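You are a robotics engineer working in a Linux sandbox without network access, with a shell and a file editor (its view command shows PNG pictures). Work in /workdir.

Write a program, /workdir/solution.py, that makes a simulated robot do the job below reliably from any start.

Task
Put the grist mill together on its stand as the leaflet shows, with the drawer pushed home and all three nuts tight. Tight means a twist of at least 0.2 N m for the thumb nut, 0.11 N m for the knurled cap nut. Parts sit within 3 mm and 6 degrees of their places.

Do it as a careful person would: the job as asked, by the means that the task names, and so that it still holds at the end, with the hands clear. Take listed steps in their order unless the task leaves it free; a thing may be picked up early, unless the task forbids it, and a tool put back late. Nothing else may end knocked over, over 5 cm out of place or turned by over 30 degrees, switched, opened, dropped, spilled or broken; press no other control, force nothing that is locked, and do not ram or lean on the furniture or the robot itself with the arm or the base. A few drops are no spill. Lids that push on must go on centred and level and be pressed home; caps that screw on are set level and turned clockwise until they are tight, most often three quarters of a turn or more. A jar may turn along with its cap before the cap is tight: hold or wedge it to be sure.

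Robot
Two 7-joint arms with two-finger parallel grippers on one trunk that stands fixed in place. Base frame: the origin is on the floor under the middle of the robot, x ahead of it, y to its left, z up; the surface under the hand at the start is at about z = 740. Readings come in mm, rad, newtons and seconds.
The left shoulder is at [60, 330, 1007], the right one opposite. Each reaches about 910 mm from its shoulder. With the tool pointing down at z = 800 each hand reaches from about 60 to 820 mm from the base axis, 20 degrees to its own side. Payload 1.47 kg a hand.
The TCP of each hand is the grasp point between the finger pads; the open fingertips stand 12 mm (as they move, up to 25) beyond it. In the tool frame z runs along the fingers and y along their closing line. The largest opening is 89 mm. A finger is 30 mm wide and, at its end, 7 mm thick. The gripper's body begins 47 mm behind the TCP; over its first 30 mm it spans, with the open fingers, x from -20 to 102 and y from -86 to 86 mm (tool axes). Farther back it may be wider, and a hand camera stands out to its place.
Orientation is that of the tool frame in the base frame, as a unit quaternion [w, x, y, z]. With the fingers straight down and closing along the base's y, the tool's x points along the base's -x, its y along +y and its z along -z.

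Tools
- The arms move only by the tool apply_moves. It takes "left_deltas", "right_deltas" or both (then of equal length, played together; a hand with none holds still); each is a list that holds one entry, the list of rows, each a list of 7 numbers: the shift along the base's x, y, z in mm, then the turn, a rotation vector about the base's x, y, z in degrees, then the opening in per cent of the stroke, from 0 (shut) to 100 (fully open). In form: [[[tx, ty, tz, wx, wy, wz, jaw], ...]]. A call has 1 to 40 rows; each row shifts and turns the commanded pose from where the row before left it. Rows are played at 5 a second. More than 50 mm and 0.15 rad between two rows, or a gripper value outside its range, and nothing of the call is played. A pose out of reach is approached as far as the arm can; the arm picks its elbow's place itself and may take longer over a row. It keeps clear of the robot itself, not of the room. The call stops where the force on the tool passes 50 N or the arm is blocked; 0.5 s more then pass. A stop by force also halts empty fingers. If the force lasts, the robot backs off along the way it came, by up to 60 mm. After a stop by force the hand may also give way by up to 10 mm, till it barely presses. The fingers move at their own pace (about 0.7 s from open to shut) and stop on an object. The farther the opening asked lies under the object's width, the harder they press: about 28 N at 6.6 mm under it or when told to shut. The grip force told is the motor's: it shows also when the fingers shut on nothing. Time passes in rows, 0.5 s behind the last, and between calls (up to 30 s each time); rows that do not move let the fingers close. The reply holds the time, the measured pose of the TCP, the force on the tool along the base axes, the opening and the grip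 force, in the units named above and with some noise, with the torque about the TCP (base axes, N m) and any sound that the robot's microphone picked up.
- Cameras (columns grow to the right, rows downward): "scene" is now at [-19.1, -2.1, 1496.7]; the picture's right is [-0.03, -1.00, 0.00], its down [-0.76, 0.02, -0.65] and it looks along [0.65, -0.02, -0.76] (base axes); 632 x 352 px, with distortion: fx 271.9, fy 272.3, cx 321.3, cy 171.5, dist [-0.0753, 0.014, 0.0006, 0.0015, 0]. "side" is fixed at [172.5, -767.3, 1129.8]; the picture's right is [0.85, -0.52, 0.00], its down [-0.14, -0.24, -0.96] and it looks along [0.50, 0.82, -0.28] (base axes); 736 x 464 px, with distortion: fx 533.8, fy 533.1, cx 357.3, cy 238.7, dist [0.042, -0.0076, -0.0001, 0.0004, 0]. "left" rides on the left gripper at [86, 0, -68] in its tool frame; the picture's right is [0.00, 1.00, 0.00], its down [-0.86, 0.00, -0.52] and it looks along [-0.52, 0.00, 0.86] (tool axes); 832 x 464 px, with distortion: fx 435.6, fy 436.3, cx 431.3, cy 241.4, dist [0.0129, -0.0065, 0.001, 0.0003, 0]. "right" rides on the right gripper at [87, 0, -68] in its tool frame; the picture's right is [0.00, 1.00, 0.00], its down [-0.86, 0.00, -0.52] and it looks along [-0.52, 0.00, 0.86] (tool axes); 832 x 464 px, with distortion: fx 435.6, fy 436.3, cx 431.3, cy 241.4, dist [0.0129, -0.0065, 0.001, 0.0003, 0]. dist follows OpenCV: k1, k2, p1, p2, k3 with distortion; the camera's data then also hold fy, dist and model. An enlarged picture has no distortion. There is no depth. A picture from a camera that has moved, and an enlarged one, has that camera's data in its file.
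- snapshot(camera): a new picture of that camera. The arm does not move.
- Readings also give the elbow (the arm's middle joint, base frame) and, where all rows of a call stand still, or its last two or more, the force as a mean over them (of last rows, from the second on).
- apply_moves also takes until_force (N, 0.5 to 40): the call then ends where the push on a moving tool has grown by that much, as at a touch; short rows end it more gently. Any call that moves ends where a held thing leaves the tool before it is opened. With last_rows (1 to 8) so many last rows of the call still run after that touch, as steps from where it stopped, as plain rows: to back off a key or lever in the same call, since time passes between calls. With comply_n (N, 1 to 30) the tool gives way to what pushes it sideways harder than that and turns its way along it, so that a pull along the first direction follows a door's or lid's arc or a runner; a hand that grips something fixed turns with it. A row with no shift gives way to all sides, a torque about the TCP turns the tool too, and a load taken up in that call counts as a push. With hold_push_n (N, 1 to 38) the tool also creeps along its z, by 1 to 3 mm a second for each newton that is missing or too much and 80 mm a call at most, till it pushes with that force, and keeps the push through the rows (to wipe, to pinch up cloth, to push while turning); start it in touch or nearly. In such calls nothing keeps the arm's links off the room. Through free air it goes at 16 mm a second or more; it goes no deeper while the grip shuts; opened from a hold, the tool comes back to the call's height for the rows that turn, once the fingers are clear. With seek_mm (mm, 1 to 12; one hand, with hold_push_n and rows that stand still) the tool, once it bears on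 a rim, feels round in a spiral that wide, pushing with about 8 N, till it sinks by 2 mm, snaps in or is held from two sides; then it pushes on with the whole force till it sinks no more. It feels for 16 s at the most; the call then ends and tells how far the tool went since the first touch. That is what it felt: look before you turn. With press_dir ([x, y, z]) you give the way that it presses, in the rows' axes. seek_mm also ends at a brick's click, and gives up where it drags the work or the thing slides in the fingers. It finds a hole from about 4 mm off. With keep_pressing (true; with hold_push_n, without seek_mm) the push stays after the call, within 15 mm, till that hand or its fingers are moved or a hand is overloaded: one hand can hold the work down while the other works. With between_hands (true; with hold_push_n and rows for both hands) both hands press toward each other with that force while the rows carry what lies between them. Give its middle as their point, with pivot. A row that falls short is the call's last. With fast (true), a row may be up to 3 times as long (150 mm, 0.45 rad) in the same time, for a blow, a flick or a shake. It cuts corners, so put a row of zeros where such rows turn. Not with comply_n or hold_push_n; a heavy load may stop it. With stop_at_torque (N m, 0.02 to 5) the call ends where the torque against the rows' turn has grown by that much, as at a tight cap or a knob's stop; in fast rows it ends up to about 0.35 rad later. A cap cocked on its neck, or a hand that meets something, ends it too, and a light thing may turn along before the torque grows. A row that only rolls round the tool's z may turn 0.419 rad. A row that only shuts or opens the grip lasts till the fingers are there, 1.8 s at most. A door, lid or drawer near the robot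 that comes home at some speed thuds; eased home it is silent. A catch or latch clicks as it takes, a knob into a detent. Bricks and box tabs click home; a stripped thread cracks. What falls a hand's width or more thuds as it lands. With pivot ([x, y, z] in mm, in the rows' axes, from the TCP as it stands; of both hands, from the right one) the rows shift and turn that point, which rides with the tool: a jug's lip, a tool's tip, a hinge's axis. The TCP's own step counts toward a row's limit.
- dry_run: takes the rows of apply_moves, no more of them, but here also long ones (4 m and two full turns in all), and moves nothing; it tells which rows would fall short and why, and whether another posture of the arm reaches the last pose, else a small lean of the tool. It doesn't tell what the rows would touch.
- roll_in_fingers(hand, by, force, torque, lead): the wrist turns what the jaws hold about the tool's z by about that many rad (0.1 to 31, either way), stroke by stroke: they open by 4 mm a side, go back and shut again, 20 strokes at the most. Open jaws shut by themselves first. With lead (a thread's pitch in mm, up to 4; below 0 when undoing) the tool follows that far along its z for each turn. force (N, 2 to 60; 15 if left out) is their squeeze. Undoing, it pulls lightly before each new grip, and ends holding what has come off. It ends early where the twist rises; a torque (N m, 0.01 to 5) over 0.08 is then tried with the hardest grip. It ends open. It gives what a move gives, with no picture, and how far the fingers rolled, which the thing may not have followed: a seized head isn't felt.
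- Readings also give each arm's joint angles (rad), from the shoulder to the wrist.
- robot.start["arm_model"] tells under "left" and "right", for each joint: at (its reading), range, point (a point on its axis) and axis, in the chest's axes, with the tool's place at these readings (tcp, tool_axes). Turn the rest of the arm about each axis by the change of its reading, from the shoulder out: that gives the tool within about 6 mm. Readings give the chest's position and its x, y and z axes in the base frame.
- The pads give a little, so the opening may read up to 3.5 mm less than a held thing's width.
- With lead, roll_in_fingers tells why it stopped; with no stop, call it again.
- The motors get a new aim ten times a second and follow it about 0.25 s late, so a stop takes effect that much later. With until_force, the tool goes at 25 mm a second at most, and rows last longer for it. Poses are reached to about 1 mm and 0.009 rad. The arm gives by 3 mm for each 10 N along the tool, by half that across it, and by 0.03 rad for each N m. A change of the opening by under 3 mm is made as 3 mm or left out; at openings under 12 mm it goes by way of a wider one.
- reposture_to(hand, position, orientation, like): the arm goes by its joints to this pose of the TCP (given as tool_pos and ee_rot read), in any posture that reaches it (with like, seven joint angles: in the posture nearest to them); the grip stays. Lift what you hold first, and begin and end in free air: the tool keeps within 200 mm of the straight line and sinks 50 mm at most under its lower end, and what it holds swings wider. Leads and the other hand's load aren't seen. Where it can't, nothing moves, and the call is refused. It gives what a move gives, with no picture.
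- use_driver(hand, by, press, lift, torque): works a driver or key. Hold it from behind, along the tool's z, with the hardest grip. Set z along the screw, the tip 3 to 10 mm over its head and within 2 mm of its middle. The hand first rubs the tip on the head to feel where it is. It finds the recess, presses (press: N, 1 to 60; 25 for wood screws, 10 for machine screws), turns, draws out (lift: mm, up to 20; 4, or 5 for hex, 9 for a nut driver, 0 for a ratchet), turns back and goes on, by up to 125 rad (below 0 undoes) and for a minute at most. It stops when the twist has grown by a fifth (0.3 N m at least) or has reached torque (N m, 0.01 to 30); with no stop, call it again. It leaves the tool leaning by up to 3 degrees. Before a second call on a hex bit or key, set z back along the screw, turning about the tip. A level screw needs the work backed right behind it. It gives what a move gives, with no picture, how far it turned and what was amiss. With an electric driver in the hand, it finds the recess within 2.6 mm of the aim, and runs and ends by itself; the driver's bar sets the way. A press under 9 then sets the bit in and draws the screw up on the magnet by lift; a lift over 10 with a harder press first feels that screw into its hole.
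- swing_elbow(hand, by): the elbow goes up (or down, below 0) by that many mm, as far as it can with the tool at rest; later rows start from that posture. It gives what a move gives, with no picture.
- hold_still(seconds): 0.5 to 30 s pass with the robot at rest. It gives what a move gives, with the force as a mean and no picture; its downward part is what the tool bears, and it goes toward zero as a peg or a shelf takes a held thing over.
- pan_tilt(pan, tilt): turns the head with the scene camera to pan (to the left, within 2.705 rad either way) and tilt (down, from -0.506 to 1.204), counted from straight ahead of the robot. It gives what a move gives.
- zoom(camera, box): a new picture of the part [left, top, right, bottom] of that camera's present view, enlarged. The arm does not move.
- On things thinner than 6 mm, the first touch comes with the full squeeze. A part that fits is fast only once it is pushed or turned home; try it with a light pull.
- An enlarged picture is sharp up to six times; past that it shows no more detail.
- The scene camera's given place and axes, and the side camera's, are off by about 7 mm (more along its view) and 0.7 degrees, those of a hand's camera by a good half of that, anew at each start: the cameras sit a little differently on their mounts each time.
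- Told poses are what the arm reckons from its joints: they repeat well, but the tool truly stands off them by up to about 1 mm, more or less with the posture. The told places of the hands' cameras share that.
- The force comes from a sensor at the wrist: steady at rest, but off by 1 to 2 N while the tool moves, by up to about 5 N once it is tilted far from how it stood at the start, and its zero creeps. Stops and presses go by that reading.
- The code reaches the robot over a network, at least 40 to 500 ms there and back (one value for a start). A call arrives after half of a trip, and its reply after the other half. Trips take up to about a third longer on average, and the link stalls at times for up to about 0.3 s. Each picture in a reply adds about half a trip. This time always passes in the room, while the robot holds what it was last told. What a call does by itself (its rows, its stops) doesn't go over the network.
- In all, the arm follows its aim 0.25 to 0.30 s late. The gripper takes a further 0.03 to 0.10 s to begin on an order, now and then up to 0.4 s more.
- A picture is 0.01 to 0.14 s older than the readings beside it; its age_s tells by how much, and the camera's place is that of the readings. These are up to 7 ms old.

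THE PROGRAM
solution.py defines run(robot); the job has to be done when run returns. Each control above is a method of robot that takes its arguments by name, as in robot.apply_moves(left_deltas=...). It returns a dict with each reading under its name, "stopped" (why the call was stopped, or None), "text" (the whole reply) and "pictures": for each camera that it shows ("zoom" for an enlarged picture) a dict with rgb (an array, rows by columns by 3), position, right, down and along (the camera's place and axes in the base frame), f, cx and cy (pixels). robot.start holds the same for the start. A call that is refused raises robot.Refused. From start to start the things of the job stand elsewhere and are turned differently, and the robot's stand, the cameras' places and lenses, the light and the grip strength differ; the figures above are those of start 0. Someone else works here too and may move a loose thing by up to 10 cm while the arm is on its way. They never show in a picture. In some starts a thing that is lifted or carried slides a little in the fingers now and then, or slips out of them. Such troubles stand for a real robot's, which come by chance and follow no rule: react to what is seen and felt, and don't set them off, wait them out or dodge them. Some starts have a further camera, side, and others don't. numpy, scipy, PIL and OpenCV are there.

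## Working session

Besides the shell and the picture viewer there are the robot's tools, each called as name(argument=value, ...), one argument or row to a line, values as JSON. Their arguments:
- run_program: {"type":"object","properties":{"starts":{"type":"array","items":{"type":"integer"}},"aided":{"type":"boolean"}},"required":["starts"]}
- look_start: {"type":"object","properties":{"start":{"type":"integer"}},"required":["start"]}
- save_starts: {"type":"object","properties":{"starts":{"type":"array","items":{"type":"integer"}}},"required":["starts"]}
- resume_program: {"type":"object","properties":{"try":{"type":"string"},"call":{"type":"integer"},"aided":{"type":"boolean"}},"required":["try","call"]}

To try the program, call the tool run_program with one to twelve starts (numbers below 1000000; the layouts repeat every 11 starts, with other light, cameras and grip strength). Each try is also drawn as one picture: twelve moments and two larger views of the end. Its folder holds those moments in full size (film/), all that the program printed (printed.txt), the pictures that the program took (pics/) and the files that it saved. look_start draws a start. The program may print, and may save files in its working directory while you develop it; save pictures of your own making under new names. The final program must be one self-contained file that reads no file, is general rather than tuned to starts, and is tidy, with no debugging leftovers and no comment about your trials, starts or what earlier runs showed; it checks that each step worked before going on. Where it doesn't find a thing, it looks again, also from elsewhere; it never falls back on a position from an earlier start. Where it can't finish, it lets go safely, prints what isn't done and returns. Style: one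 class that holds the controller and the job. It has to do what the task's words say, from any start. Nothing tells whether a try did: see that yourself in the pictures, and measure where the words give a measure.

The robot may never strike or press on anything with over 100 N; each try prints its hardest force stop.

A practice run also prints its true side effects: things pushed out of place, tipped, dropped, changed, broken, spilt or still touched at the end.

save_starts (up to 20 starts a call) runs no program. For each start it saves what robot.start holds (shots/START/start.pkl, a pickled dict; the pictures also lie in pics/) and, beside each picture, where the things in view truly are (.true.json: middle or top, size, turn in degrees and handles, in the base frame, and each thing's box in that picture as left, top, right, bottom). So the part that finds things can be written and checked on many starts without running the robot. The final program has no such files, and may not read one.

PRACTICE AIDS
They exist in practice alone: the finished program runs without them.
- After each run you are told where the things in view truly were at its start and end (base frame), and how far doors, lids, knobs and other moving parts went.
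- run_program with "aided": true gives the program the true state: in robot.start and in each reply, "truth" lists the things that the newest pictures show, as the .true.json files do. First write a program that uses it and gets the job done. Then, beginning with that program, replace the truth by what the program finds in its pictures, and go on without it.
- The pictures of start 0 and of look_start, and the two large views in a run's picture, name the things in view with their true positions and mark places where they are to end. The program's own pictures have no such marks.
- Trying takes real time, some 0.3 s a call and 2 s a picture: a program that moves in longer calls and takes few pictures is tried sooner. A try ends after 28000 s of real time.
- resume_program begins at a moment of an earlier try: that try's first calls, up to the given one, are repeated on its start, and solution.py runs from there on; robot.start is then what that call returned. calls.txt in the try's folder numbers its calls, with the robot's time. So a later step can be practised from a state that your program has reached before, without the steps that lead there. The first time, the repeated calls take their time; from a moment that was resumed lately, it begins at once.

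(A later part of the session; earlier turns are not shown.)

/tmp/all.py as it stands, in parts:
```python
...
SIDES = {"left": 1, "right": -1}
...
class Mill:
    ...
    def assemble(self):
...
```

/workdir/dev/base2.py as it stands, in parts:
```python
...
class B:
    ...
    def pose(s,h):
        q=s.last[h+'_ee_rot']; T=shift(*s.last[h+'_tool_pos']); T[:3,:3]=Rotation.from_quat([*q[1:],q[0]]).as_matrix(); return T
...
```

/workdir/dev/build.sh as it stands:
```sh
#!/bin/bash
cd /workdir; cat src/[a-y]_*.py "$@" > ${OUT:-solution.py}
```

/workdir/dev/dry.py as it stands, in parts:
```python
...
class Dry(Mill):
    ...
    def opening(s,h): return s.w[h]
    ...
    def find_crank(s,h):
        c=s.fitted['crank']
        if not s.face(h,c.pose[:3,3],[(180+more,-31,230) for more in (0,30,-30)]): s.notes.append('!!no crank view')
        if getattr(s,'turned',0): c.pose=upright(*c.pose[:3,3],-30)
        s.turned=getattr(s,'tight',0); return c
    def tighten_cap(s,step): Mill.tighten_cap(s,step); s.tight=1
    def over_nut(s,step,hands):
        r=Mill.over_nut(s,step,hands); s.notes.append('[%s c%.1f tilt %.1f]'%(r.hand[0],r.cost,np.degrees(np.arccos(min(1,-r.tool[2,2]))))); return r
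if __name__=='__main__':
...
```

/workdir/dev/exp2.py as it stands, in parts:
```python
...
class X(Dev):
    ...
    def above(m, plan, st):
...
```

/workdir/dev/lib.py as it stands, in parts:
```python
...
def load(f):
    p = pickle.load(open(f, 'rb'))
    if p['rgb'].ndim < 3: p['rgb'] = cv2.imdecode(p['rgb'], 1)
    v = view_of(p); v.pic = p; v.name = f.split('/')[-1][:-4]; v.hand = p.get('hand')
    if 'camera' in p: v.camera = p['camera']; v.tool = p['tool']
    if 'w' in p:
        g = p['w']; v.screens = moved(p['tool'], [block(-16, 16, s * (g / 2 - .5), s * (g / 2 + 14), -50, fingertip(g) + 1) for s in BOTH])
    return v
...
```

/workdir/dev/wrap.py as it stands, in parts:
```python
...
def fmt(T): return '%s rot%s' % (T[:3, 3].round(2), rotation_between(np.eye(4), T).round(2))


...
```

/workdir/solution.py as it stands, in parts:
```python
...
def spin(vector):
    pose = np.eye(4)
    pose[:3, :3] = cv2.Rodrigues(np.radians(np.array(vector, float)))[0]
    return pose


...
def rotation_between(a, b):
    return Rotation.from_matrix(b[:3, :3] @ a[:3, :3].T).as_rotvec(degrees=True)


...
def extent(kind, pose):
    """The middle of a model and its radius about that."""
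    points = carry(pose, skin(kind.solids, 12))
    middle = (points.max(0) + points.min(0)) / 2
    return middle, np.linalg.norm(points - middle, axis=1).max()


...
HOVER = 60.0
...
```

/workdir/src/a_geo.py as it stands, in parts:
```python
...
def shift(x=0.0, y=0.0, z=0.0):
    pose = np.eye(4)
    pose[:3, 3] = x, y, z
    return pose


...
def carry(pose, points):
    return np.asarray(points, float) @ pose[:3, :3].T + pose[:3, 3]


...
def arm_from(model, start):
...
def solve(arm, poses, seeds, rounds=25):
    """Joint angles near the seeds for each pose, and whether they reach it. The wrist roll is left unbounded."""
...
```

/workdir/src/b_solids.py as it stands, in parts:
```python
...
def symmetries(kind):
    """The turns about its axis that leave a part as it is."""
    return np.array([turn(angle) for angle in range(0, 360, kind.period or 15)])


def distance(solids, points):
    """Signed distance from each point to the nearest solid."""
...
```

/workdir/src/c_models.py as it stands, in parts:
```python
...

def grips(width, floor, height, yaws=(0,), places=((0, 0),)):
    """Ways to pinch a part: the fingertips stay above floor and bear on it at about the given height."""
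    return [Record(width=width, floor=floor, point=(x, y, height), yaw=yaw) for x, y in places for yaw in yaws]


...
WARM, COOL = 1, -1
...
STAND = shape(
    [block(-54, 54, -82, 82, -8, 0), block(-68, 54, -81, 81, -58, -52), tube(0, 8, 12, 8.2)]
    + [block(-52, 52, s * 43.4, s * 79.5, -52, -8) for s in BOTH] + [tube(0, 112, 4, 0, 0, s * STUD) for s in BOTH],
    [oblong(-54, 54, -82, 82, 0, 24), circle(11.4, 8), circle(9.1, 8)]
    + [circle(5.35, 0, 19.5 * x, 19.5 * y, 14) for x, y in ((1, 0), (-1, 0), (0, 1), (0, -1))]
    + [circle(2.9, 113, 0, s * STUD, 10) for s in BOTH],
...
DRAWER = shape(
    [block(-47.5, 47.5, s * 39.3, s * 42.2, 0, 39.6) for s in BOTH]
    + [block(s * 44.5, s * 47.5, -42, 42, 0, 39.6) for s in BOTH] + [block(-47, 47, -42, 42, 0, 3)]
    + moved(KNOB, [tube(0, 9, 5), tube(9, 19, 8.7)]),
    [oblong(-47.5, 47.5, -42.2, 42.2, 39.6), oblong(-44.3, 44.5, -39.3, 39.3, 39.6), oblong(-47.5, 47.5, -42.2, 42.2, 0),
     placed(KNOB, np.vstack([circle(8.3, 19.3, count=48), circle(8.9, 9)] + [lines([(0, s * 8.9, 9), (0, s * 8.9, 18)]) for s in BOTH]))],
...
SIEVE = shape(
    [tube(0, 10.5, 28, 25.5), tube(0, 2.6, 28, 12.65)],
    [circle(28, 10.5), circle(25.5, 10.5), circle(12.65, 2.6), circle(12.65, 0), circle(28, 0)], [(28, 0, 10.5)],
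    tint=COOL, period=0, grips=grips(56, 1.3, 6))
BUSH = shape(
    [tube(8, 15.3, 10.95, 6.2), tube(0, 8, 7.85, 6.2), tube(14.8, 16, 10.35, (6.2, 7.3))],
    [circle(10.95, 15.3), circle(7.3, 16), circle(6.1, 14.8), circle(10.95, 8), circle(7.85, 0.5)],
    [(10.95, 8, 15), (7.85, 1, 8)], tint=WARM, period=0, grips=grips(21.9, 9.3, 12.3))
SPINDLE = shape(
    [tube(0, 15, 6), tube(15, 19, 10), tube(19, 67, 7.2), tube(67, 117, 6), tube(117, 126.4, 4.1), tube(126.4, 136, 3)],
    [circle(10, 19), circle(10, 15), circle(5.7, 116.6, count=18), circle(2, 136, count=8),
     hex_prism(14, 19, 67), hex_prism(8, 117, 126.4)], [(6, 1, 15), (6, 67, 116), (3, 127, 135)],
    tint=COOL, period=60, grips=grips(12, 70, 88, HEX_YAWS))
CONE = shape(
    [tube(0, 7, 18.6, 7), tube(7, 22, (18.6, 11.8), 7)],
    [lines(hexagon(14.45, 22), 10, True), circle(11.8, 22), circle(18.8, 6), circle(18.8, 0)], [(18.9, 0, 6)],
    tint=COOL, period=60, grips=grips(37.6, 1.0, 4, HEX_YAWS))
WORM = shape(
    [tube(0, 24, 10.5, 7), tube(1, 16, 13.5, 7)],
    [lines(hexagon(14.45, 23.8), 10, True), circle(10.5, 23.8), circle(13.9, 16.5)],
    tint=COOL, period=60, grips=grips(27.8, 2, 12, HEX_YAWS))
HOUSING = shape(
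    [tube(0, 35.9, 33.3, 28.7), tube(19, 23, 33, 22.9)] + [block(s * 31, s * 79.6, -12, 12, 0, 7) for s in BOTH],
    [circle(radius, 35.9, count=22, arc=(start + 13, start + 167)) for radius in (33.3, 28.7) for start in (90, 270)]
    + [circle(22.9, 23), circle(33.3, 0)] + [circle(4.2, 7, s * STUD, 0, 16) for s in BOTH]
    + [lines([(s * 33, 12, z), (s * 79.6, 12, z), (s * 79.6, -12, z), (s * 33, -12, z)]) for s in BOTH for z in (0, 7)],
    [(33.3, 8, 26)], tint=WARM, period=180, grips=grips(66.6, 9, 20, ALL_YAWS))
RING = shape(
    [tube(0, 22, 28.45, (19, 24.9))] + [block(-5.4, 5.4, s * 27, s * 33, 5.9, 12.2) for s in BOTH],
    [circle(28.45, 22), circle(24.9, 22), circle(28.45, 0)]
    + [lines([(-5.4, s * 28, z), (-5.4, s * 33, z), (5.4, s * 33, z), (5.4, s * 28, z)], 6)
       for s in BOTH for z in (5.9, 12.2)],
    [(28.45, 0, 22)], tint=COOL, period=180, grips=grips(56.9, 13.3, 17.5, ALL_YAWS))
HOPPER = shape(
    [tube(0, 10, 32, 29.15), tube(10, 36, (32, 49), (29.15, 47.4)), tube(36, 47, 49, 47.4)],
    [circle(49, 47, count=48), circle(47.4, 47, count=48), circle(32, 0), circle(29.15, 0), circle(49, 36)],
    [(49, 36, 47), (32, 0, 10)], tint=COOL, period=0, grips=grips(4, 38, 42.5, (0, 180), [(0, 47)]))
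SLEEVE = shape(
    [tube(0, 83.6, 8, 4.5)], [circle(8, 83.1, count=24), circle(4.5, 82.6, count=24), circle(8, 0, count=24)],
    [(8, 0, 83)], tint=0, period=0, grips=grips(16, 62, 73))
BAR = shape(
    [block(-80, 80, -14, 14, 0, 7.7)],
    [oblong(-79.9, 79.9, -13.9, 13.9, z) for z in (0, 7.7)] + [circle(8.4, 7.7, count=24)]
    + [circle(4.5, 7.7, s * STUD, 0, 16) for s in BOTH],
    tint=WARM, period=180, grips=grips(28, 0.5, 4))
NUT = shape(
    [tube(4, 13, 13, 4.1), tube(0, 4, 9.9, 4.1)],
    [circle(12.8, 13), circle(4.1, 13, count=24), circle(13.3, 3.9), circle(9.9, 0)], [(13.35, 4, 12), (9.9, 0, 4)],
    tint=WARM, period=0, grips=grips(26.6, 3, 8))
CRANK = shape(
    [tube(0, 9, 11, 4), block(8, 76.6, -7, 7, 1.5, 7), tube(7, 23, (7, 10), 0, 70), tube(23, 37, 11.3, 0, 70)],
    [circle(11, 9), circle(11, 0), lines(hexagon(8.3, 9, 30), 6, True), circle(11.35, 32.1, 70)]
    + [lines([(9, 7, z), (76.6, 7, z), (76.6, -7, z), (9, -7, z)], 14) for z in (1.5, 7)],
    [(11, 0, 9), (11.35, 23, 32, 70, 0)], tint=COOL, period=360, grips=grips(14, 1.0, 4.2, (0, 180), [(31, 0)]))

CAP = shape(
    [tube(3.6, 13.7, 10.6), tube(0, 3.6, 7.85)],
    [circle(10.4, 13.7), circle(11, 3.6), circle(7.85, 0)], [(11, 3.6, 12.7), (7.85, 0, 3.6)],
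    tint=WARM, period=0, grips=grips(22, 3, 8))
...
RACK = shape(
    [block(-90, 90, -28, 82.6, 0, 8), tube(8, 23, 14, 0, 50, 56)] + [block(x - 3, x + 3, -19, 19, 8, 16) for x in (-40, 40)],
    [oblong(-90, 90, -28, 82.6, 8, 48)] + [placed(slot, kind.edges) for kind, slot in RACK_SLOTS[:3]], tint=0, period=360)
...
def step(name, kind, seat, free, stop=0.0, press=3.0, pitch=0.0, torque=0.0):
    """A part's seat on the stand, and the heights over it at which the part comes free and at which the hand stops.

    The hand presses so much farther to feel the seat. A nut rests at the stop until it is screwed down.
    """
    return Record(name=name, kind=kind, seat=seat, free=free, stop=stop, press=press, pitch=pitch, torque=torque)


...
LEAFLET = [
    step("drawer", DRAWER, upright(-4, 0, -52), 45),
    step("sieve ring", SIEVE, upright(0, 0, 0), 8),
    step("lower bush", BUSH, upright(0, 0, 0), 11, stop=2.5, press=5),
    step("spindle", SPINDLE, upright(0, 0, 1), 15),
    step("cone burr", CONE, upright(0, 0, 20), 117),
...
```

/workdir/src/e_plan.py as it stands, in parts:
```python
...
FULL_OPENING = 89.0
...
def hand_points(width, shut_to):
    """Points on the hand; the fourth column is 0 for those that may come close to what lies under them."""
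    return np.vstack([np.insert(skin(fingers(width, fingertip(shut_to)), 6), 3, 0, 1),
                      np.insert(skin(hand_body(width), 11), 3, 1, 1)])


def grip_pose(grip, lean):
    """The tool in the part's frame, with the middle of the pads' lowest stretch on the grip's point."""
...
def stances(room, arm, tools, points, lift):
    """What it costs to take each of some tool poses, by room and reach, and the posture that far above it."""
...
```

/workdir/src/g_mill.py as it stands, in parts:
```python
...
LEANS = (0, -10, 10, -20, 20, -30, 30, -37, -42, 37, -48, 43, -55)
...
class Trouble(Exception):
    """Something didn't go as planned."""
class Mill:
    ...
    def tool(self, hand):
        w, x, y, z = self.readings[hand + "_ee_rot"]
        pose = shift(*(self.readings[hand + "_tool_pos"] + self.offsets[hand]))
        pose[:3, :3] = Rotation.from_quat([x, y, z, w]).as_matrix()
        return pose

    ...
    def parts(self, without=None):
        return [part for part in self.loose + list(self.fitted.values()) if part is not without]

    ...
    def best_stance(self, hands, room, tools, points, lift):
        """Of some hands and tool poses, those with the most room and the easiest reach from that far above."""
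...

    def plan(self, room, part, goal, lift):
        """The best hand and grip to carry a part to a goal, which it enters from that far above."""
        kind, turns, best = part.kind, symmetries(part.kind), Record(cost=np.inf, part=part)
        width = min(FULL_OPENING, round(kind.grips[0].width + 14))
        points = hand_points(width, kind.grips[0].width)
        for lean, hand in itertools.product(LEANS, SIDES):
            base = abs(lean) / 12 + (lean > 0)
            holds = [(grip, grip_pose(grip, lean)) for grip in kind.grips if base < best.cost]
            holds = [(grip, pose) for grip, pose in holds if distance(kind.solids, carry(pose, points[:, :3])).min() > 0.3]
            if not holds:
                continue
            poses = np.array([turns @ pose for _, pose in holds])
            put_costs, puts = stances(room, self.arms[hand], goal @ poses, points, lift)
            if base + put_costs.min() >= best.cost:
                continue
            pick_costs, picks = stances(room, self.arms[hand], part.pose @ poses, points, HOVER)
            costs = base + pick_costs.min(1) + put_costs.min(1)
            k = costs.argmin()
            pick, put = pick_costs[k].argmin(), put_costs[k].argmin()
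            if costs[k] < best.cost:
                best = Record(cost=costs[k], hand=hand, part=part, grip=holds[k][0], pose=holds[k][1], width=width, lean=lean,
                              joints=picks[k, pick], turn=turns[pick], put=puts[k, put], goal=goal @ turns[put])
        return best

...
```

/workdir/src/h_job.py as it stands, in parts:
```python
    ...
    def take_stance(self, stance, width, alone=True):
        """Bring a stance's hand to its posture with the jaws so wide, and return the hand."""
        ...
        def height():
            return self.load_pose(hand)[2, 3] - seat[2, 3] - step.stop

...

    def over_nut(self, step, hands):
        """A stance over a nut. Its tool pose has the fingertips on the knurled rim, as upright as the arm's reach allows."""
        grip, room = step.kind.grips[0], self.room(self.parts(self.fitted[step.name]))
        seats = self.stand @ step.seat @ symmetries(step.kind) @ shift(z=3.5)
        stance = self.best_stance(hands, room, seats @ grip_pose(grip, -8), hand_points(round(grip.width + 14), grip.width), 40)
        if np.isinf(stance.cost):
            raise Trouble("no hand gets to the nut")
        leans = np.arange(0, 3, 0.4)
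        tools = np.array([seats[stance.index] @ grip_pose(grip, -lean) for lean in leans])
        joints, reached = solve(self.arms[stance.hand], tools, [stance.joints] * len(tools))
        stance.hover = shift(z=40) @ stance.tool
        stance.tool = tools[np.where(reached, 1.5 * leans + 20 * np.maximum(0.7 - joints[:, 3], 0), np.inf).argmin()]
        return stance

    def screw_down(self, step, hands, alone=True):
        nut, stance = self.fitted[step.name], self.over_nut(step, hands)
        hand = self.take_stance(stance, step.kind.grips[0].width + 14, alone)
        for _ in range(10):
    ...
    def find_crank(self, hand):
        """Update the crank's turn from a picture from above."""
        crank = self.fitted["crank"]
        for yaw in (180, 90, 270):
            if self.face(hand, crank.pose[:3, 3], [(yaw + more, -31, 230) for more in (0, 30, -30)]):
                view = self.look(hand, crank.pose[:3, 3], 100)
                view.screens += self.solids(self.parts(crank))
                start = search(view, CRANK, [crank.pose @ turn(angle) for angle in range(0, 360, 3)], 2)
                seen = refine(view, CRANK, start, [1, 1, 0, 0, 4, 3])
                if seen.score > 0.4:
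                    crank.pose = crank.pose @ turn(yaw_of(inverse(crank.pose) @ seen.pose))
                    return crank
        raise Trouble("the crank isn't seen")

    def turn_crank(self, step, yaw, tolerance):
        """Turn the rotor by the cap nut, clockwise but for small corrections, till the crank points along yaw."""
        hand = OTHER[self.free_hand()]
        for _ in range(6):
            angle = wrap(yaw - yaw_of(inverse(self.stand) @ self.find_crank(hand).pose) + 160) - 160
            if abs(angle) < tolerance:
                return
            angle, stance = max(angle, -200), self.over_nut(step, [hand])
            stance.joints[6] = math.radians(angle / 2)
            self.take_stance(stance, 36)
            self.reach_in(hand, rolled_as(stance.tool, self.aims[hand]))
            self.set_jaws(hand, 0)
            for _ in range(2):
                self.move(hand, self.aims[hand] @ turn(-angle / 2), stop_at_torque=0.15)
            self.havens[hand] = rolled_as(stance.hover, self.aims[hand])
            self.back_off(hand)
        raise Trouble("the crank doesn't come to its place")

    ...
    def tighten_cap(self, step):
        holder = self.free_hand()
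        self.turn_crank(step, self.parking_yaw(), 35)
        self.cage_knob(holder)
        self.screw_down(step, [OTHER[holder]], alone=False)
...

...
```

View /workdir/start0/pics/000_scene.png

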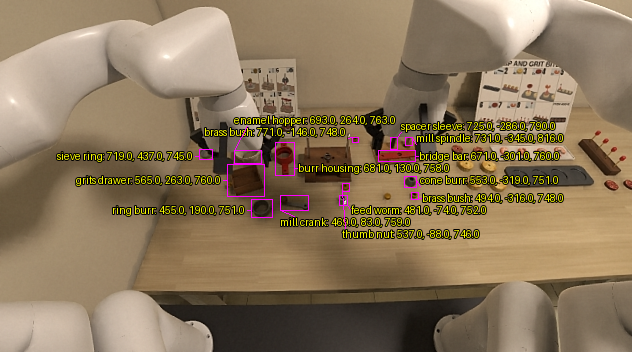

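```bash
cd /workdir; cat runs/015_start0/printed.txt | tail -40 | cut -c1-300; ls runs/016_start11 | head -40; ls shots; python3 -c "
import json
print(json.dumps(json.load(open('shots/5/pics/000_scene.true.json')))[:2500])"
```

```text
   AT [0.77 0.27 6.46] rot[ 0.11 -0.07 -0.12]
#511 look right cap
   TRUTH [('knurled cap nut', [628.0, -30.0, 939.0], -70.0, 0, [931.0, 947.0])]
#512 t1470 roll_ r {'by': 14, 'force': 15, 'torque': 0.2, 'lead': 1.0} -> [627.2 -30.5 957.1] w32.6 F[-0.3, -0.6, 1.0] M[0.07, -0.02, 0.0] j7 0.90 
     TEXT ['fingers rolled: 13.998', 'strokes: 6']
   AT [-0.91  0.59  4.26] rot[-0.83  0.13 97.83]
#514 look right cap
   TRUTH [('thumb nut', [628.0, 36.0, 904.0], 2.0, 0, [898.0, 911.0]), ('thumb nut', [628.0, -96.0, 904.0], 44.0, 0, [898.0, 911.0]), ('knurled cap nut', [628.0, -30.0, 937.0], -150.0, 0, [929.0, 944.0])]
   TRUTH [('mill crank', [597.0, -11.0, 932.0], 147.0, 5, [909.0, 955.0])]
#515 t1474 apply r[ 1.2  0.4  0.  -0.2  0.5 -0. ]  -> [628.2 -29.4 957. ] w32.6 F[-0.6, -0.6, 1.3] M[0.06, -0.07, 0.0] j7 0.90 
#516 t1524 roll_ r {'by': 14, 'force': 15, 'torque': 0.2, 'lead': 1.0} -> [627.6 -30.1 954.3] w32.6 F[-0.6, -0.7, 1.2] M[0.07, -0.06, 0.01] j7 2.25 
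     TEXT ['fingers rolled: 13.998', 'strokes: 6']
   AT [-0.19  0.66  1.46] rot[-0.66 -0.44 15.6 ]
#518 look right cap
   TRUTH [('thumb nut', [628.0, 36.0, 904.0], 2.0, 0, [898.0, 911.0]), ('thumb nut', [628.0, -96.0, 904.0], 44.0, 0, [898.0, 911.0]), ('knurled cap nut', [627.0, -30.0, 935.0], 129.0, 0, [927.0, 942.0])]
   TRUTH [('mill crank', [596.0, -11.0, 932.0], 147.0, 6, [909.0, 955.0])]
#519 t1528 apply r[ 0.8 -0.   0.1 -0.4  0.9  0. ]  -> [627.4 -30.  953.6] w32.6 F[-0.5, -0.6, 0.7] M[0.07, -0.05, 0.0] j7 2.25 
#520 t1591 roll_ r {'by': 14, 'force': 15, 'torque': 0.2, 'lead': 1.0} -> [628.5 -29.7 951.6] w33.3 F[-0.4, -0.5, 1.1] M[0.04, -0.03, 0.0] j7 1.35 
     TEXT ['fingers rolled: 10.961', 'strokes: 7']
   AT [-0.18  0.22 -1.23] rot[ 0.45  0.74 69.41]
#522 look right cap
   TRUTH [('thumb nut', [628.0, 36.0, 904.0], 2.0, 0, [898.0, 911.0]), ('thumb nut', [628.0, -96.0, 904.0], 44.0, 0, [898.0, 911.0]), ('knurled cap nut', [627.0, -30.0, 933.0], -158.0, 1, [925.0, 941.0])]
   TRUTH [('mill crank', [597.0, -11.0, 934.0], 148.0, 1, [914.0, 954.0])]
#523 t1595 apply r[-0.1 -0.4  0.   0.5 -0.5  0. ]  -> [628.5 -29.9 951.7] w33.3 F[-0.4, -0.7, 1.1] M[0.07, -0.04, 0.01] j7 1.35 
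#524 t1621 roll_ r {'by': 14, 'force': 15, 'torque': 0.2, 'lead': 1.0} -> [627.1 -30.1 949.9] w32.0 F[0.0, -0.6, 1.1] M[0.05, 0.01, 0.01] j7 0.62 the twist at the wrist rose to the torque asked for
     TEXT ['fingers rolled: 1.623', 'strokes: 4']
   AT [-0.92  1.1  -2.94] rot[  0.2    0.1  113.56]
#526 look right cap
   TRUTH [('thumb nut', [628.0, 36.0, 904.0], 2.0, 0, [898.0, 911.0]), ('thumb nut', [628.0, -96.0, 904.0], 44.0, 0, [898.0, 911.0]), ('knurled cap nut', [627.0, -30.0, 933.0], 70.0, 0, [925.0, 940.0])]
   TRUTH [('mill crank', [597.0, -11.0, 934.0], 148.0, 0, [915.0, 953.0])]
#528 t1627 apply l[0. 0. 0. 0. 0. 0.]  -> [554.   13.1 944.3] w60.5 F[-0.1, 0.2, 0.1] M[0.09, 0.16, -0.01] j7 0.87 
#529 t1629 apply l[-60.4  34.8   6.1   0.    0.    0. ]  -> [493.3  48.2 950.4] w60.5 F[-0.2, 0.1, 0.2] M[0.09, 0.18, 0.02] j7 0.85 
#530 t1633 repos l  -> [ 399.4  329.8 1089.8] w60.5 F[0.0, 0.2, 0.1] M[-0.04, 0.04, 0.04] j7 0.00 
#532 look right cap
   TRUTH [('mill crank', [597.0, -11.0, 934.0], 148.0, 0, [915.0, 953.0])]
#533 t1653 roll_ r {'by': 3.141592653589793, 'force': 15} -> [627.8 -30.3 949.7] w32.0 F[-0.2, -0.8, 1.2] M[0.09, -0.03, 0.01] j7 0.62 
     TEXT ['fingers rolled: 3.142', 'strokes: 3']
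#534 t1654 apply r[ 0.  0. 60.  0.  0.  0.]  -> [ 628.   -30.5 1009.6] w32.0 F[-0.1, -0.6, 1.2] M[0.06, -0.01, 0.01] j7 0.62 
#536 look right cap
   TRUTH [('grits drawer', [615.0, -31.0, 766.0], -90.0, 0, [746.0, 786.0]), ('sieve ring', [628.0, -30.0, 803.0], 174.0, 0, [798.0, 809.0]), ('brass bush', [628.0, -30.0, 898.0], 44.0, 0, [890.0, 906.0]), ('mill spindle', [628.0, -30.0, 867.0], 69.0, 0, [798.0, 935.0]), ('cone burr', [628.0, -31.0,
0004_find.pkl
0008_cal.pkl
0011_cal.pkl
0014_cal.pkl
0017_cal.pkl
0020_cal.pkl
0023_cal.pkl
0027_cal.pkl
0032_cal.pkl
0035_cal.pkl
0038_cal.pkl
0041_cal.pkl
0044_cal.pkl
0047_cal.pkl
0051_cal.pkl
0056_sv.pkl
0059_sv.pkl
0062_sv.pkl
0065_sv.pkl
0070_sv.pkl
0073_sv.pkl
0076_sv.pkl
0079_sv.pkl
calls.txt
film
film.png
pics
printed.txt
solution.py
state_0080_surveyed.pk
0
1
10
1004
14
15
2
25
3
36
4
5
6
7
8
9
{"time_s": 0.0, "things": [{"name": "grits drawer", "centre": [572.0, 393.0, 760.0], "size": [85.0, 115.0, 40.0], "yaw": -104.0, "tilt": 0, "foot_top_z": [740.0, 780.0], "box": [172, 147, 216, 185]}, {"name": "sieve ring", "centre": [538.0, 5.0, 745.0], "size": [56.0, 56.0, 11.0], "yaw": 71.0, "tilt": 0, "foot_top_z": [740.0, 751.0], "box": [314, 175, 334, 193]}, {"name": "brass bush", "centre": [562.0, -194.0, 748.0], "size": [22.0, 22.0, 16.0], "yaw": 157.0, "tilt": 0, "foot_top_z": [740.0, 756.0], "box": [389, 174, 397, 182]}, {"name": "brass bush", "centre": [371.0, -124.0, 748.0], "size": [22.0, 22.0, 16.0], "yaw": 71.0, "tilt": 0, "foot_top_z": [740.0, 756.0], "box": [369, 233, 378, 242]}, {"name": "mill spindle", "centre": [788.0, -314.0, 816.0], "size": [20.0, 20.0, 136.0], "yaw": -72.0, "tilt": 0, "foot_top_z": [748.0, 884.0], "box": [419, 113, 428, 125]}, {"name": "cone burr", "centre": [542.0, -131.0, 751.0], "size": [38.0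, 38.0, 22.0], "yaw": 129.0, "tilt": 0, "foot_top_z": [740.0, 762.0], "box": [364, 178, 378, 190]}, {"name": "feed worm", "centre": [630.0, -169.0, 752.0], "size": [27.0, 27.0, 24.0], "yaw": 111.0, "tilt": 0, "foot_top_z": [740.0, 764.0], "box": [377, 154, 387, 165]}, {"name": "burr housing", "centre": [697.0, 242.0, 758.0], "size": [160.0, 66.0, 36.0], "yaw": 163.0, "tilt": 0, "foot_top_z": [740.0, 776.0], "box": [235, 125, 265, 162]}, {"name": "ring burr", "centre": [550.0, 126.0, 751.0], "size": [57.0, 66.0, 22.0], "yaw": 26.0, "tilt": 0, "foot_top_z": [740.0, 762.0], "box": [271, 168, 293, 189]}, {"name": "enamel hopper", "centre": [748.0, 446.0, 763.0], "size": [99.0, 97.0, 47.0], "yaw": -146.0, "tilt": 0, "foot_top_z": [740.0, 787.0], "box": [174, 110, 206, 138]}, {"name": "spacer sleeve", "centre": [754.0, -209.0, 790.0], "size": [16.0, 15.0, 84.0], "yaw": -72.0, "tilt": 0, "foot_top_z": [748.0, 832.0], "box": [389, 111, 398, 134]}, {"name": "spacer sleeve", "centre": [769.0, -257.0, 790.0], "size": [16.0, 15.0, 84.0], "yaw": -72.0, "tilt": 0, "foot_top_z": [748.0, 832.0], "box": [402, 112, 412, 131]}, {"name": "bridge bar", "centre": [719.0, -284.0, 760.0], "size": [160.0, 28.0, 8.0], "yaw": -72.0, "tilt": 0, "foot_top_z": [756.0, 764.0], "box": [391, 132, 440, 147]}, {"name": "mill crank", "centre": [845.0, 25.0, 759.0], "size": [92.0, 23.0, 38.0], "yaw": 15.0, "tilt": 0, "foot_top_z": [740.0, 778.0], "box": [315, 98, 326, 123]}, {"name": "thumb nut", "centre": [679.0, -125.0, 746.0], "size": [27.0, 26.0, 13.0], "yaw":
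```

```bash
cd /workdir; df -h . | tail -1; du -sh runs; ls runs/016_start11/pics | head; head -12 runs/016_start11/calls.txt | cut -c1-200; cat runs/016_start11/pics/$(ls runs/016_start11/pics | grep json | sed -n 6p); echo; ls runs/016_start11/film; python3 - <<'E'
import sys; sys.path.insert(0,'dev')
from lib import *
s=pickle.load(open('shots/0/start.pkl','rb'))
for h in SIDES:
    a=arm_from(s['arm_model'][h],s); print(a.axes[6]@a.tool[:3,2], a.range.T)
print(s.keys()); print(s['text'][:1500] if 'text' in s else '')
E
```

```text
/dev/vda        252G  2.3G   79G   3% /
806M	runs
000_left.json
000_left.png
000_right.json
000_right.png
000_scene.json
000_scene.png
000_side.json
000_side.png
005_left.json
005_left.png
1 3.5 s reposture_to
2 8.0 s reposture_to
3 9.1 s hold_still
4 9.1 s snapshot
5 10.9 s apply_moves
6 14.3 s reposture_to
7 15.4 s hold_still
8 15.4 s zoom
9 17.7 s reposture_to
10 18.7 s hold_still
11 18.8 s zoom
12 21.1 s reposture_to
{"position": [629.1, -29.0, 1148.7], "right": [-1.0, 0.001, -0.0046], "down": [0.001, 1.0, -0.0006], "along": [0.0046, -0.0006, -1.0], "f": 610.2, "cx": 415.2, "cy": 229.7, "age_s": 0.026}
00_0s.png
01_14s.png
02_21s.png
03_32s.png
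04_45s.png
05_51s.png
06_63s.png
07_72s.png
08_88s.png
09_99s.png
10_107s.png
11_112s.png
-0.9999999999999958 [[-3.05 -2.02 -3.05 -0.05 -3.05 -1.66 -3.05]
 [ 3.05  2.06  3.05  3.16  3.05  3.11  3.05]]
0.9999999999999998 [[-3.05 -2.02 -3.05 -0.05 -3.05 -1.66 -3.05]
 [ 3.05  2.06  3.05  3.16  3.05  3.11  3.05]]
dict_keys(['stopped', 'text', 'time_s', 'left_tool_pos', 'left_ee_rot', 'left_ft_force', 'left_moment', 'left_gripper_width', 'left_grip_force', 'left_joint angles', 'left_elbow', 'right_tool_pos', 'right_ee_rot', 'right_ft_force', 'right_moment', 'right_gripper_width', 'right_grip_force', 'right_joint angles', 'right_elbow', 'chest position', 'chest axes', 'head pan, tilt', 'pictures', 'arm_model'])
time_s: 0.0
left_tool_pos: [359.2, 157.0, 1087.2]
left_ee_rot: [0.001, 0.0, 1.0, 0.0]
left_ft_force: [0.0, 0.0, 0.0]
left_moment: [0.0, 0.0, 0.0]
left_gripper_width: 89.0
left_grip_force: 0.0
left_joint angles: [0.986, -0.485, -0.349, 2.124, -0.162, 1.477, -2.452]
left_elbow: [24.0, 418.0, 1288.9]
right_tool_pos: [356.9, -161.2, 1118.6]
right_ee_rot: [0.0, 0.0, 1.0, 0.0]
right_ft_force: [0.0, 0.0, 0.0]
right_moment: [0.0, 0.0, 0.0]
right_gripper_width: 89.0
right_grip_force: 0.0
right_joint angles: [1.134, -0.51, -0.442, 2.028, -0.209, 1.58, -2.402]
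right_elbow: [37.0, -431.2, 1285.9]
chest position: [0.1, 0.2, 1007.0]
chest axes: [[1.0, 0.0, 0.0], [0.0, 1.0, 0.0], [0.0, 0.0, 1.0]]
head pan, tilt: [-0.024, 0.862]
```

```bash
cd /workdir; python3 - <<'E'
import re
def sub(f, a, b, n=1):
    s=open(f).read(); assert s.count(a)>=1, (f,a); open(f,'w').write(s.replace(a,b) if n==0 else s.replace(a,b,n))
sub('src/c_models.py','''def grips(width, floor, height, yaws=(0,), places=((0, 0),)):
    """Ways to pinch a part: the fingertips stay above floor and bear on it at about the given height."""
    return [Record(width=width, floor=floor, point=(x, y, height), yaw=yaw) for x, y in places for yaw in yaws]''',
'''def grips(width, floor, height, yaws=(0,), places=((0, 0),), fits=True):
    """Ways to pinch a part: the fingertips stay above floor and bear on it at about the given height.

    A grip that isn't good enough to fit the part with still serves to move it about the table.
    """
    return [Record(width=width, floor=floor, point=(x, y, height), yaw=yaw, fits=fits) for x, y in places for yaw in yaws]''')
sub('src/c_models.py','''tint=COOL, period=360, grips=grips(14, 1.0, 4.2, (0, 180), [(31, 0)]))''',
'''tint=COOL, period=360,
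    grips=grips(14, 1.0, 4.2, (0, 180), [(31, 0)]) + grips(22.6, 20, 28, range(0, 360, 20), [(70, 0)], fits=False))''')
sub('src/g_mill.py','''    def plan(self, room, part, goal, lift):
        """The best hand and grip to carry a part to a goal, which it enters from that far above."""
        kind, turns, best = part.kind, symmetries(part.kind), Record(cost=np.inf, part=part)
        width = min(FULL_OPENING, round(kind.grips[0].width + 14))
        points = hand_points(width, kind.grips[0].width)
        for lean, hand in itertools.product(LEANS, SIDES):
            base = abs(lean) / 12 + (lean > 0)
            holds = [(grip, grip_pose(grip, lean)) for grip in kind.grips if base < best.cost]''',
'''    def plan(self, room, part, goal, lift, fitting=False):
        """The best hand and grip to carry a part to a goal, which it enters from that far above."""
        kind, turns, best = part.kind, symmetries(part.kind), Record(cost=np.inf, part=part)
        choices = [grip for grip in kind.grips if grip.fits or not fitting]
        widest = max(grip.width for grip in choices)
        width = min(FULL_OPENING, round(widest + 14))
        points = hand_points(width, widest)
        for lean, hand in itertools.product(LEANS, SIDES):
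            base = abs(lean) / 12 + (lean > 0)
            holds = [(grip, grip_pose(grip, lean)) for grip in choices if base < best.cost]''')
sub('src/g_mill.py','''            costs = base + pick_costs.min(1) + put_costs.min(1)
''','''            costs = base + pick_costs.min(1) + put_costs.min(1) + [2 * (not grip.fits) for grip, _ in holds]
''')
sub('src/h_job.py','''part, goal, lift)
                 for part in candidates''','''part, goal, lift, True)
                 for part in candidates''')
sub('src/h_job.py','''    def over_nut(self, step, hands):
        """A stance over a nut. Its tool pose has the fingertips on the knurled rim, as upright as the arm's reach allows."""
        grip, room = step.kind.grips[0], self.room(self.parts(self.fitted[step.name]))
        seats = self.stand @ step.seat @ symmetries(step.kind) @ shift(z=3.5)
        stance = self.best_stance(hands, room, seats @ grip_pose(grip, -8), hand_points(round(grip.width + 14), grip.width), 40)
        if np.isinf(stance.cost):
            raise Trouble("no hand gets to the nut")
        leans = np.arange(0, 3, 0.4)
        tools = np.array([seats[stance.index] @ grip_pose(grip, -lean) for lean in leans])
        joints, reached = solve(self.arms[stance.hand], tools, [stance.joints] * len(tools))
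        stance.hover = shift(z=40) @ stance.tool
        stance.tool = tools[np.where(reached, 1.5 * leans + 20 * np.maximum(0.7 - joints[:, 3], 0), np.inf).argmin()]
        return stance

    def screw_down(self, step, hands, alone=True):
        nut, stance = self.fitted[step.name], self.over_nut(step, hands)
''','''    def over_nut(self, step, hand):
        """A stance over a nut. Its tool pose has the fingertips on the knurled rim, as upright as the arm's reach allows."""
        grip, room = step.kind.grips[0], self.room(self.parts(self.fitted[step.name]))
        seats = self.stand @ step.seat @ symmetries(step.kind) @ shift(z=3.5)
        stance = self.best_stance([hand], room, seats @ grip_pose(grip, -8), hand_points(round(grip.width + 14), grip.width), 40)
        if np.isfinite(stance.cost):
            leans = np.arange(0, 3, 0.4)
            tools = np.array([seats[stance.index] @ grip_pose(grip, -lean) for lean in leans])
            joints, reached = solve(self.arms[hand], tools, [stance.joints] * len(tools))
            costs = np.where(reached, 1.5 * leans + 20 * np.maximum(0.7 - joints[:, 3], 0) - joints[:, 3], np.inf)
            stance.hover, stance.tool = shift(z=40) @ stance.tool, tools[costs.argmin()]
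            stance.cost += costs.min()
        return stance

    def screw_down(self, step, hands, alone=True):
        nut = self.fitted[step.name]
        stance = min((self.over_nut(step, hand) for hand in hands), key=lambda stance: stance.cost)
''')
sub('src/h_job.py','''            angle, stance = max(angle, -200), self.over_nut(step, [hand])
            stance.joints[6] = math.radians(angle / 2)
''','''            angle, stance, arm = max(angle, -200), self.over_nut(step, hand), self.arms[hand]
            if np.isfinite(stance.cost):
                stance.joints[6] = math.radians(angle / 2) * (arm.axes[6] @ arm.tool[:3, 2])
''')
sub('dev/dry.py','''    def over_nut(s,step,hands):
        r=Mill.over_nut(s,step,hands); s.notes.append('[%s c%.1f tilt %.1f]'%(r.hand[0],r.cost,np.degrees(np.arccos(min(1,-r.tool[2,2]))))); return r''',
'''    def take_stance(s,r,width,alone=True):
        if hasattr(r,'hover'): s.notes.append('[%s c%.1f tilt %.1f]'%(r.hand[0],r.cost,np.degrees(np.arccos(min(1,-r.tool[2,2]))))); s.turned=getattr(s,'tight',0)
        return Mill.take_stance(s,r,width,alone)''')
sub('dev/dry.py','''        s.turned=getattr(s,'tight',0); return c''','''        return c''')
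sub('dev/dry.py','''Mill.tighten_cap(s,step); s.tight=1''','''Mill.tighten_cap(s,step); s.tight=1; s.turned=0''')
E
export OMP_NUM_THREADS=1 OPENBLAS_NUM_THREADS=1
(python3 dev/dry.py 5 3 0 1 2 > /tmp/d1.txt 2>&1 & python3 dev/dry.py 8 4 6 7 10 > /tmp/d2.txt 2>&1; wait); cat /tmp/d1.txt /tmp/d2.txt
```

```text
5 20s sieve@l 0 c0(aside), drawer@l 0 c2, sieve@l 0 c0, bush@l 0 c0, spindle@r -10 c1, cone@l -48 c4, worm@l -48 c4, housing@l -55 c7, ring@l -55 c5, hopper@l -37 c5, sleeve@r -20 c3, sleeve@r -10 c2, bar@r -20 c2, nut@l -10 c1, [l c-1.1 tilt 0.0], nut@r -10 c1, [r c-0.9 tilt 0.0], bush@l -10 c1, !!fit the crank: there is no way to carry the part
3 15s cone@l 0 c0(aside), housing@l 10 c2(aside), bush@l -10 c3(aside), drawer@l 0 c3, sieve@l 0 c0, bush@l 0 c0, spindle@r -10 c1, cone@l -48 c4, worm@l -48 c4, housing@l -55 c8, ring@l -55 c5, hopper@l -37 c5, sleeve@r -20 c3, sleeve@r -10 c2, bar@r -20 c2, nut@l 0 c0, [l c-1.1 tilt 0.0], nut@r 0 c0, [r c-0.9 tilt 0.0], bush@r -10 c1, crank@l 0 c1, cap@r -20 c2, [l c2.1 tilt 1.2], [l c2.1 tilt 1.2]
0 16s worm@l 0 c0(aside), housing@l 0 c0(aside), nut@l 10 c2(aside), crank@l 0 c0(aside), drawer@l 0 c2, sieve@l 0 c6, bush@r 0 c0, spindle@r 0 c0, cone@r -48 c4, worm@l -48 c4, housing@r -55 c6, ring@l -55 c5, hopper@l -37 c5, sleeve@r -10 c2, sleeve@r 0 c0, bar@r 0 c0, nut@r 0 c0, [l c-1.3 tilt 0.0], nut@r -30 c2, [r c-1.4 tilt 0.0], bush@r -10 c1, crank@l 0 c0, cap@l 0 c0, [r c-0.8 tilt 0.0], [r c-0.8 tilt 0.0]
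1 16s sieve@l 0 c0(aside), nut@r -10 c2(aside), drawer@l 0 c2, sieve@l 0 c0, bush@r 10 c4, spindle@r 0 c0, cone@l -48 c4, worm@l -48 c4, housing@l -55 c6, ring@l -55 c5, hopper@l -37 c5, sleeve@r -10 c2, sleeve@r 0 c0, bar@r 0 c0, nut@l 0 c0, [l c-1.3 tilt 0.0], nut@r 0 c0, [r c-1.4 tilt 0.0], bush@r -42 c4, crank@l 0 c0, cap@r 0 c0, [r c-0.8 tilt 0.0], [r c-0.8 tilt 0.0]
2 18s cone@r 0 c0(aside), crank@r -20 c4(aside), drawer@l 0 c2, sieve@l 0 c1, bush@r 0 c1, spindle@r 0 c0, cone@r -48 c4, worm@r -42 c5, housing@r -55 c6, ring@l -55 c5, hopper@l -37 c5, sleeve@r -10 c2, sleeve@r 0 c0, bar@r 0 c0, nut@r 0 c0, [l c-1.3 tilt 0.0], nut@r 0 c0, [r c-1.4 tilt 0.0], bush@r -20 c2, crank@r 0 c0, cap@r 0 c0, [r c-0.8 tilt 0.0], [r c-0.8 tilt 0.0]
8 18s sieve@l 0 c0(aside), bush@l 0 c0(aside), ring@l 10 c3(aside), nut@l 0 c0(aside), crank@r -37 c5(aside), drawer@l 0 c2, sieve@l 0 c0, bush@l 0 c0, spindle@r 0 c0, cone@r -48 c5, worm@l -48 c4, housing@l -55 c10, ring@r -55 c5, hopper@l -37 c5, sleeve@r -10 c2, sleeve@r 0 c0, bar@r 0 c0, nut@l 0 c0, [l c-1.3 tilt 0.0], nut@r -10 c1, [r c-1.4 tilt 0.0], bush@r -20 c2, crank@r 0 c0, cap@l 0 c0, [r c-0.8 tilt 0.0], [r c-0.8 tilt 0.0]
4 16s worm@r 0 c0(aside), ring@l 0 c0(aside), nut@r -10 c1(aside), drawer@l 0 c3, sieve@l 0 c0, bush@l 0 c0, spindle@r 0 c0, cone@r -48 c4, worm@l -48 c4, housing@l -55 c8, ring@l -55 c5, hopper@l -37 c5, sleeve@r 0 c0, sleeve@r 0 c0, bar@r 0 c0, nut@l 0 c0, [r c-1.2 tilt 0.0], nut@r -30 c2, [r c-1.5 tilt 0.0], bush@r -20 c2, crank@l 0 c0, cap@r 0 c0, [r c-0.9 tilt 0.0], [r c-0.9 tilt 0.0]
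6 14s sieve@r -20 c7(aside), nut@l 0 c0(aside), drawer@l 0 c2, sieve@r 0 c0, bush@l 0 c0, spindle@r -10 c1, cone@l -48 c4, worm@r -48 c4, housing@l -55 c9, ring@r -55 c5, hopper@l -37 c5, sleeve@r -10 c2, sleeve@r -10 c2, bar@r 0 c0, nut@r 0 c0, [l c-1.3 tilt 0.0], nut@r 0 c0, [r c-1.4 tilt 0.0], bush@r 0 c0, crank@r 0 c0, cap@r 0 c0, [r c-0.8 tilt 0.0], [r c-0.8 tilt 0.0]
7 21s bush@l 0 c0(aside), cone@l 0 c2(aside), worm@r -42 c13(aside), housing@l 0 c0(aside), crank@l 0 c0(aside), drawer@l 0 c2, sieve@l 0 c0, bush@l 0 c0, spindle@r 0 c0, cone@l -48 c4, worm@l -48 c4, housing@l -55 c7, ring@l -55 c6, hopper@l -37 c5, sleeve@r -10 c2, sleeve@r 0 c0, bar@r 0 c0, nut@r -37 c3, [l c-1.3 tilt 0.0], nut@l -20 c11, [r c-1.4 tilt 0.0], bush@r 0 c0, crank@l 0 c0, cap@l 0 c0, [r c-0.8 tilt 0.0], [r c-0.8 tilt 0.0]
10 17s housing@r -20 c2(aside), nut@l 0 c0(aside), drawer@l 0 c2, sieve@l 0 c0, bush@r 0 c0, spindle@r 0 c0, cone@l -48 c4, worm@l -48 c4, housing@r -55 c7, ring@l -55 c5, hopper@l -37 c5, sleeve@r 0 c0, sleeve@r 0 c0, bar@r 0 c0, nut@r 0 c0, [r c-1.2 tilt 0.0], nut@r 0 c0, [r c-1.5 tilt 0.0], bush@r -30 c3, crank@r 0 c1, cap@r -20 c2, [r c-0.9 tilt 0.0], [r c-0.9 tilt 0.0]
```

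```bash
cd /workdir; export OMP_NUM_THREADS=1 OPENBLAS_NUM_THREADS=1; cat > /tmp/c5.py <<'E'
import sys; sys.path.insert(0,'/workdir/dev')
from dry import *
m=Dry(5); c=next(p for p in m.loose if p.kind is CRANK); print(fmt(m.stand), fmt(c.pose))
room=m.room(m.parts(c))
for g in grips(22,1,4.5,range(0,360,20),[(0,0)])+grips(22.6,20,28,range(0,360,20),[(70,0)])+CRANK.grips[:2]:
  pts=hand_points(36,22)
  out=[]
  for lean in (0,-10,-20,-30,-37,-42,-48,-55,-65,30,43):
    P=grip_pose(g,lean)
    if distance(CRANK.solids,carry(P,pts[:,:3])).min()<.3: continue
    for h in SIDES:
        cs,_=stances(room,m.arms[h],(c.pose@P)[None],pts,HOVER)
        if np.isfinite(cs[0]): out.append('%s%d:%.1f'%(h[0],lean,cs[0]))
  if out: print(g.point,g.yaw,out)
E
python3 /tmp/c5.py
```

```text
[678.17  20.32 798.  ] rot[0.  0.  0.1] [811.06  16.76 740.  ] rot[-0.    0.   14.51]
(0, 0, 4.5) 160 ['l-37:12.5']
(0, 0, 4.5) 180 ['l-30:8.0']
```

```bash
cd /workdir; python3 - <<'E'
def sub(f, a, b):
    s=open(f).read(); assert s.count(a)==1, (f,a); open(f,'w').write(s.replace(a,b))
sub('src/c_models.py','''    grips=grips(14, 1.0, 4.2, (0, 180), [(31, 0)]) + grips(22.6, 20, 28, range(0, 360, 20), [(70, 0)], fits=False))''',
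'''    grips=grips(14, 1.0, 4.2, (0, 180), [(31, 0)]) + grips(22, 1.0, 4.5, (0, 160, 170, 180, 190, 200), fits=False)
    + grips(22.6, 20, 28, range(0, 360, 20), [(70, 0)], fits=False))''')
E
cat > dev/wrap.py <<'E'


import pickle, time, os, traceback
np.set_printoptions(precision=2, suppress=True, linewidth=200)
def fmt(T): return '%s r%s' % (T[:3, 3].round(1), rotation_between(np.eye(4), T).round(1))
KINDS = dict(drawer=DRAWER, sieve=SIEVE, bush=BUSH, spindle=SPINDLE, cone=CONE, worm=WORM, housing=HOUSING, ring=RING, hopper=HOPPER, sleeve=SLEEVE, bar=BAR, cap=CAP, nut=NUT, crank=CRANK, rack=RACK)
def name_of(kind): return next(n for n, k in KINDS.items() if k is kind)
LOG = open('log.txt', 'a', buffering=1)
def log(*a): LOG.write(' '.join(map(str, a)) + '\n')
real_print = print
def print(*a): log('PRINT', *a); real_print('#%d' % Dev.me.n, *a)
real_refine = refine
def refine(view, model, pose, spread, *a, **k):
    r = real_refine(view, model, pose, spread, *a, **k)
    if Dev.me.loud:
        log('    fit %s %.2f d %s' % ('stand' if model is STAND else name_of(model), r.score, fmt(shift(*(r.pose - pose)[:3, 3]) @ spin(rotation_between(pose, r.pose)))))
        Dev.me.fits.append(('stand' if model is STAND else name_of(model), r.pose, r.score))
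    return r


class Packer(pickle.Pickler):
    def persistent_id(self, obj):
        if isinstance(obj, Record):
            for n, k in KINDS.items():
                if k is obj: return ('k', n)
            for i, s in enumerate(LEAFLET):
                if s is obj: return ('s', i)
class Unpacker(pickle.Unpickler):
    def persistent_load(self, pid): return KINDS[pid[1]] if pid[0] == 'k' else LEAFLET[pid[1]]


class Dev(Mill):
    n = 0
    tag = 'start'
    truth = []
    loud = False
    meta = None
    skip = 0

    def __init__(self, robot):
        Dev.me = self; self.fits = []
        Mill.__init__(self, robot)

    def call(self, control, **a):
        try:
            r = Mill.call(self, control, **a)
        except self.robot.Refused as e:
            log('REFUSED', control, e); raise
        self.n += 1
        h = a.get('hand') or a.get('camera') or ('left' if 'left_deltas' in a else 'right')
        if control in ('snapshot', 'zoom'):
            self.last_picture = list(r['pictures'].values())[0]
            if 'truth' in r: self.truth = r['truth']
        elif control not in ('hold_still', 'dry_run', 'pan_tilt'):
            rows = a.get(h + '_deltas', [[]])[0]
            opts = ','.join('%s=%s' % (k[:7], v) for k, v in a.items() if 'deltas' not in k and k not in ('hand', 'position', 'orientation', 'like'))
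            log('#%d t%.0f %s %s%s %s -> %s w%.1f F%s j7 %.2f %s' % (self.n, r['time_s'], control[:5], h[0], np.sum(rows, 0)[:6].round(1) if rows else '', opts, self.tool(h)[:3, 3].round(1), r[h + '_gripper_width'], r[h + '_ft_force'], r[h + '_joint angles'][6], (r['stopped'] or '').replace('the force on the tool changed by as much as was asked; the commanded pose now lies on the row\'s line, as far along as the tool got', 'TOUCH')))
        if control not in ('snapshot', 'zoom', 'dry_run'):
            extra = [l for l in r['text'].split('\n') if not l.startswith(('left_', 'right_', 'time_s', 'chest', 'head', 'stopped', 'stops so far', 'truth')) and 'joints allow' not in l and l.strip()]
            if extra: log('     TEXT', extra)
        return r

    def flush(self):
        if self.meta:
            with open('%04d.pkl' % self.meta['n'], 'wb') as f: Packer(f).dump(self.meta)
        self.meta = None

    def look(self, hand, *a, **k):
        self.flush()
        view = Mill.look(self, hand, *a, **k)
        self.fits = []
        self.meta = dict({k: v for k, v in self.last_picture.items() if k != 'rgb'}, n=self.n, tag=self.tag, hand=hand, tool=view.tool, camera=view.camera, w=self.opening(hand), mount=self.mounts[hand], stand=self.stand, truth=self.truth,
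                         held=self.held[hand] and Record(**vars(self.held[hand])), fits=self.fits, loose=[Record(**vars(p)) for p in self.loose], fitted={n: Record(**vars(p)) for n, p in self.fitted.items()}, rack=self.rack)
        log('#%d look %s' % (self.n, hand))
        load = self.held[hand]
        for t in self.truth if load else ():
            c = extent(load.kind, view.tool @ load.in_hand)[0]
            if name_of(load.kind) in t['name'] and np.linalg.norm(c - t['centre']) < 40: log('    TRUTH held', t['name'], np.array(t['centre']) - c, 'yaw', t['yaw'], 'tilt', t['tilt'])
        return view

    def quiet(name):
        def method(self, *a, **k):
            was, self.loud = self.loud, False; t = time.process_time()
            try: return getattr(Mill, name)(self, *a, **k)
            finally:
                self.loud = was
                log('== %s %.0fs cpu; stand %s;' % (name, time.process_time() - t, fmt(self.stand)), ', '.join('%s %s %.2f' % (name_of(p.kind), fmt(p.pose), getattr(p, 'score', 0)) for p in self.loose))
        return method
    survey, calibrate, find_stand = quiet('survey'), quiet('calibrate'), quiet('find_stand')

    def fetch(self, planner):
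        plan = Mill.fetch(self, planner)
        log('== fetched %s %s lean %d cost %.1f' % (name_of(plan.part.kind), plan.hand, plan.lean, plan.cost))
        return plan

    def actions(self):
        self.names = [name for name, _ in Mill.actions(self)]
        return Mill.actions(self)[self.skip:]

    def persist(self, name, action):
        self.tag, self.loud, self.skip = name, True, self.names.index(name)
        log('==== %s (call %d)' % (name, self.n))
        self.checkpoint()
        return Mill.persist(self, name, action)

    def checkpoint(self):
        state = {k: v for k, v in vars(self).items() if k not in ('robot', 'last_picture', 'readings', 'truth', 'meta', 'fits')}
        with open('state_%04d.pk' % self.n, 'wb') as f: Packer(f).dump(state)


def restore(robot, cls=Dev):
    import base64, io
    m = cls.__new__(cls); m.__dict__.update(Unpacker(io.BytesIO(base64.b64decode(STATE))).load()); m.robot = robot; m.readings = robot.start
    Dev.me = m; m.fits = []
    m.find_stand = m.calibrate = lambda: None
    def once(): del m.survey
    m.survey = once
    return m


def run(robot):
    m = restore(robot) if 'STATE' in globals() else Dev(robot)
    try: m.assemble()
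    except Exception: log(traceback.format_exc()); raise
    finally: m.flush()
    real_print('calls', m.n, 'cpu %.0f' % time.process_time())
E
export OMP_NUM_THREADS=1 OPENBLAS_NUM_THREADS=1; python3 dev/dry.py 5; dev/build.sh dev/wrap.py; python3 -c "
import ast; ast.parse(open('solution.py').read())"
```

```text
5 17s sieve@l 0 c0(aside), crank@l -30 c13(aside), drawer@l 0 c2, sieve@l 0 c0, bush@l 0 c0, spindle@r -10 c1, cone@l -48 c4, worm@l -48 c4, housing@l -55 c7, ring@l -55 c5, hopper@l -37 c5, sleeve@r -20 c3, sleeve@r -10 c2, bar@r -20 c2, nut@l -10 c1, [l c-1.1 tilt 0.0], nut@r -10 c1, [r c-0.9 tilt 0.0], bush@l -10 c1, crank@l 0 c0, cap@r -10 c1, [l c1.7 tilt 0.8], [l c1.7 tilt 0.8]
```

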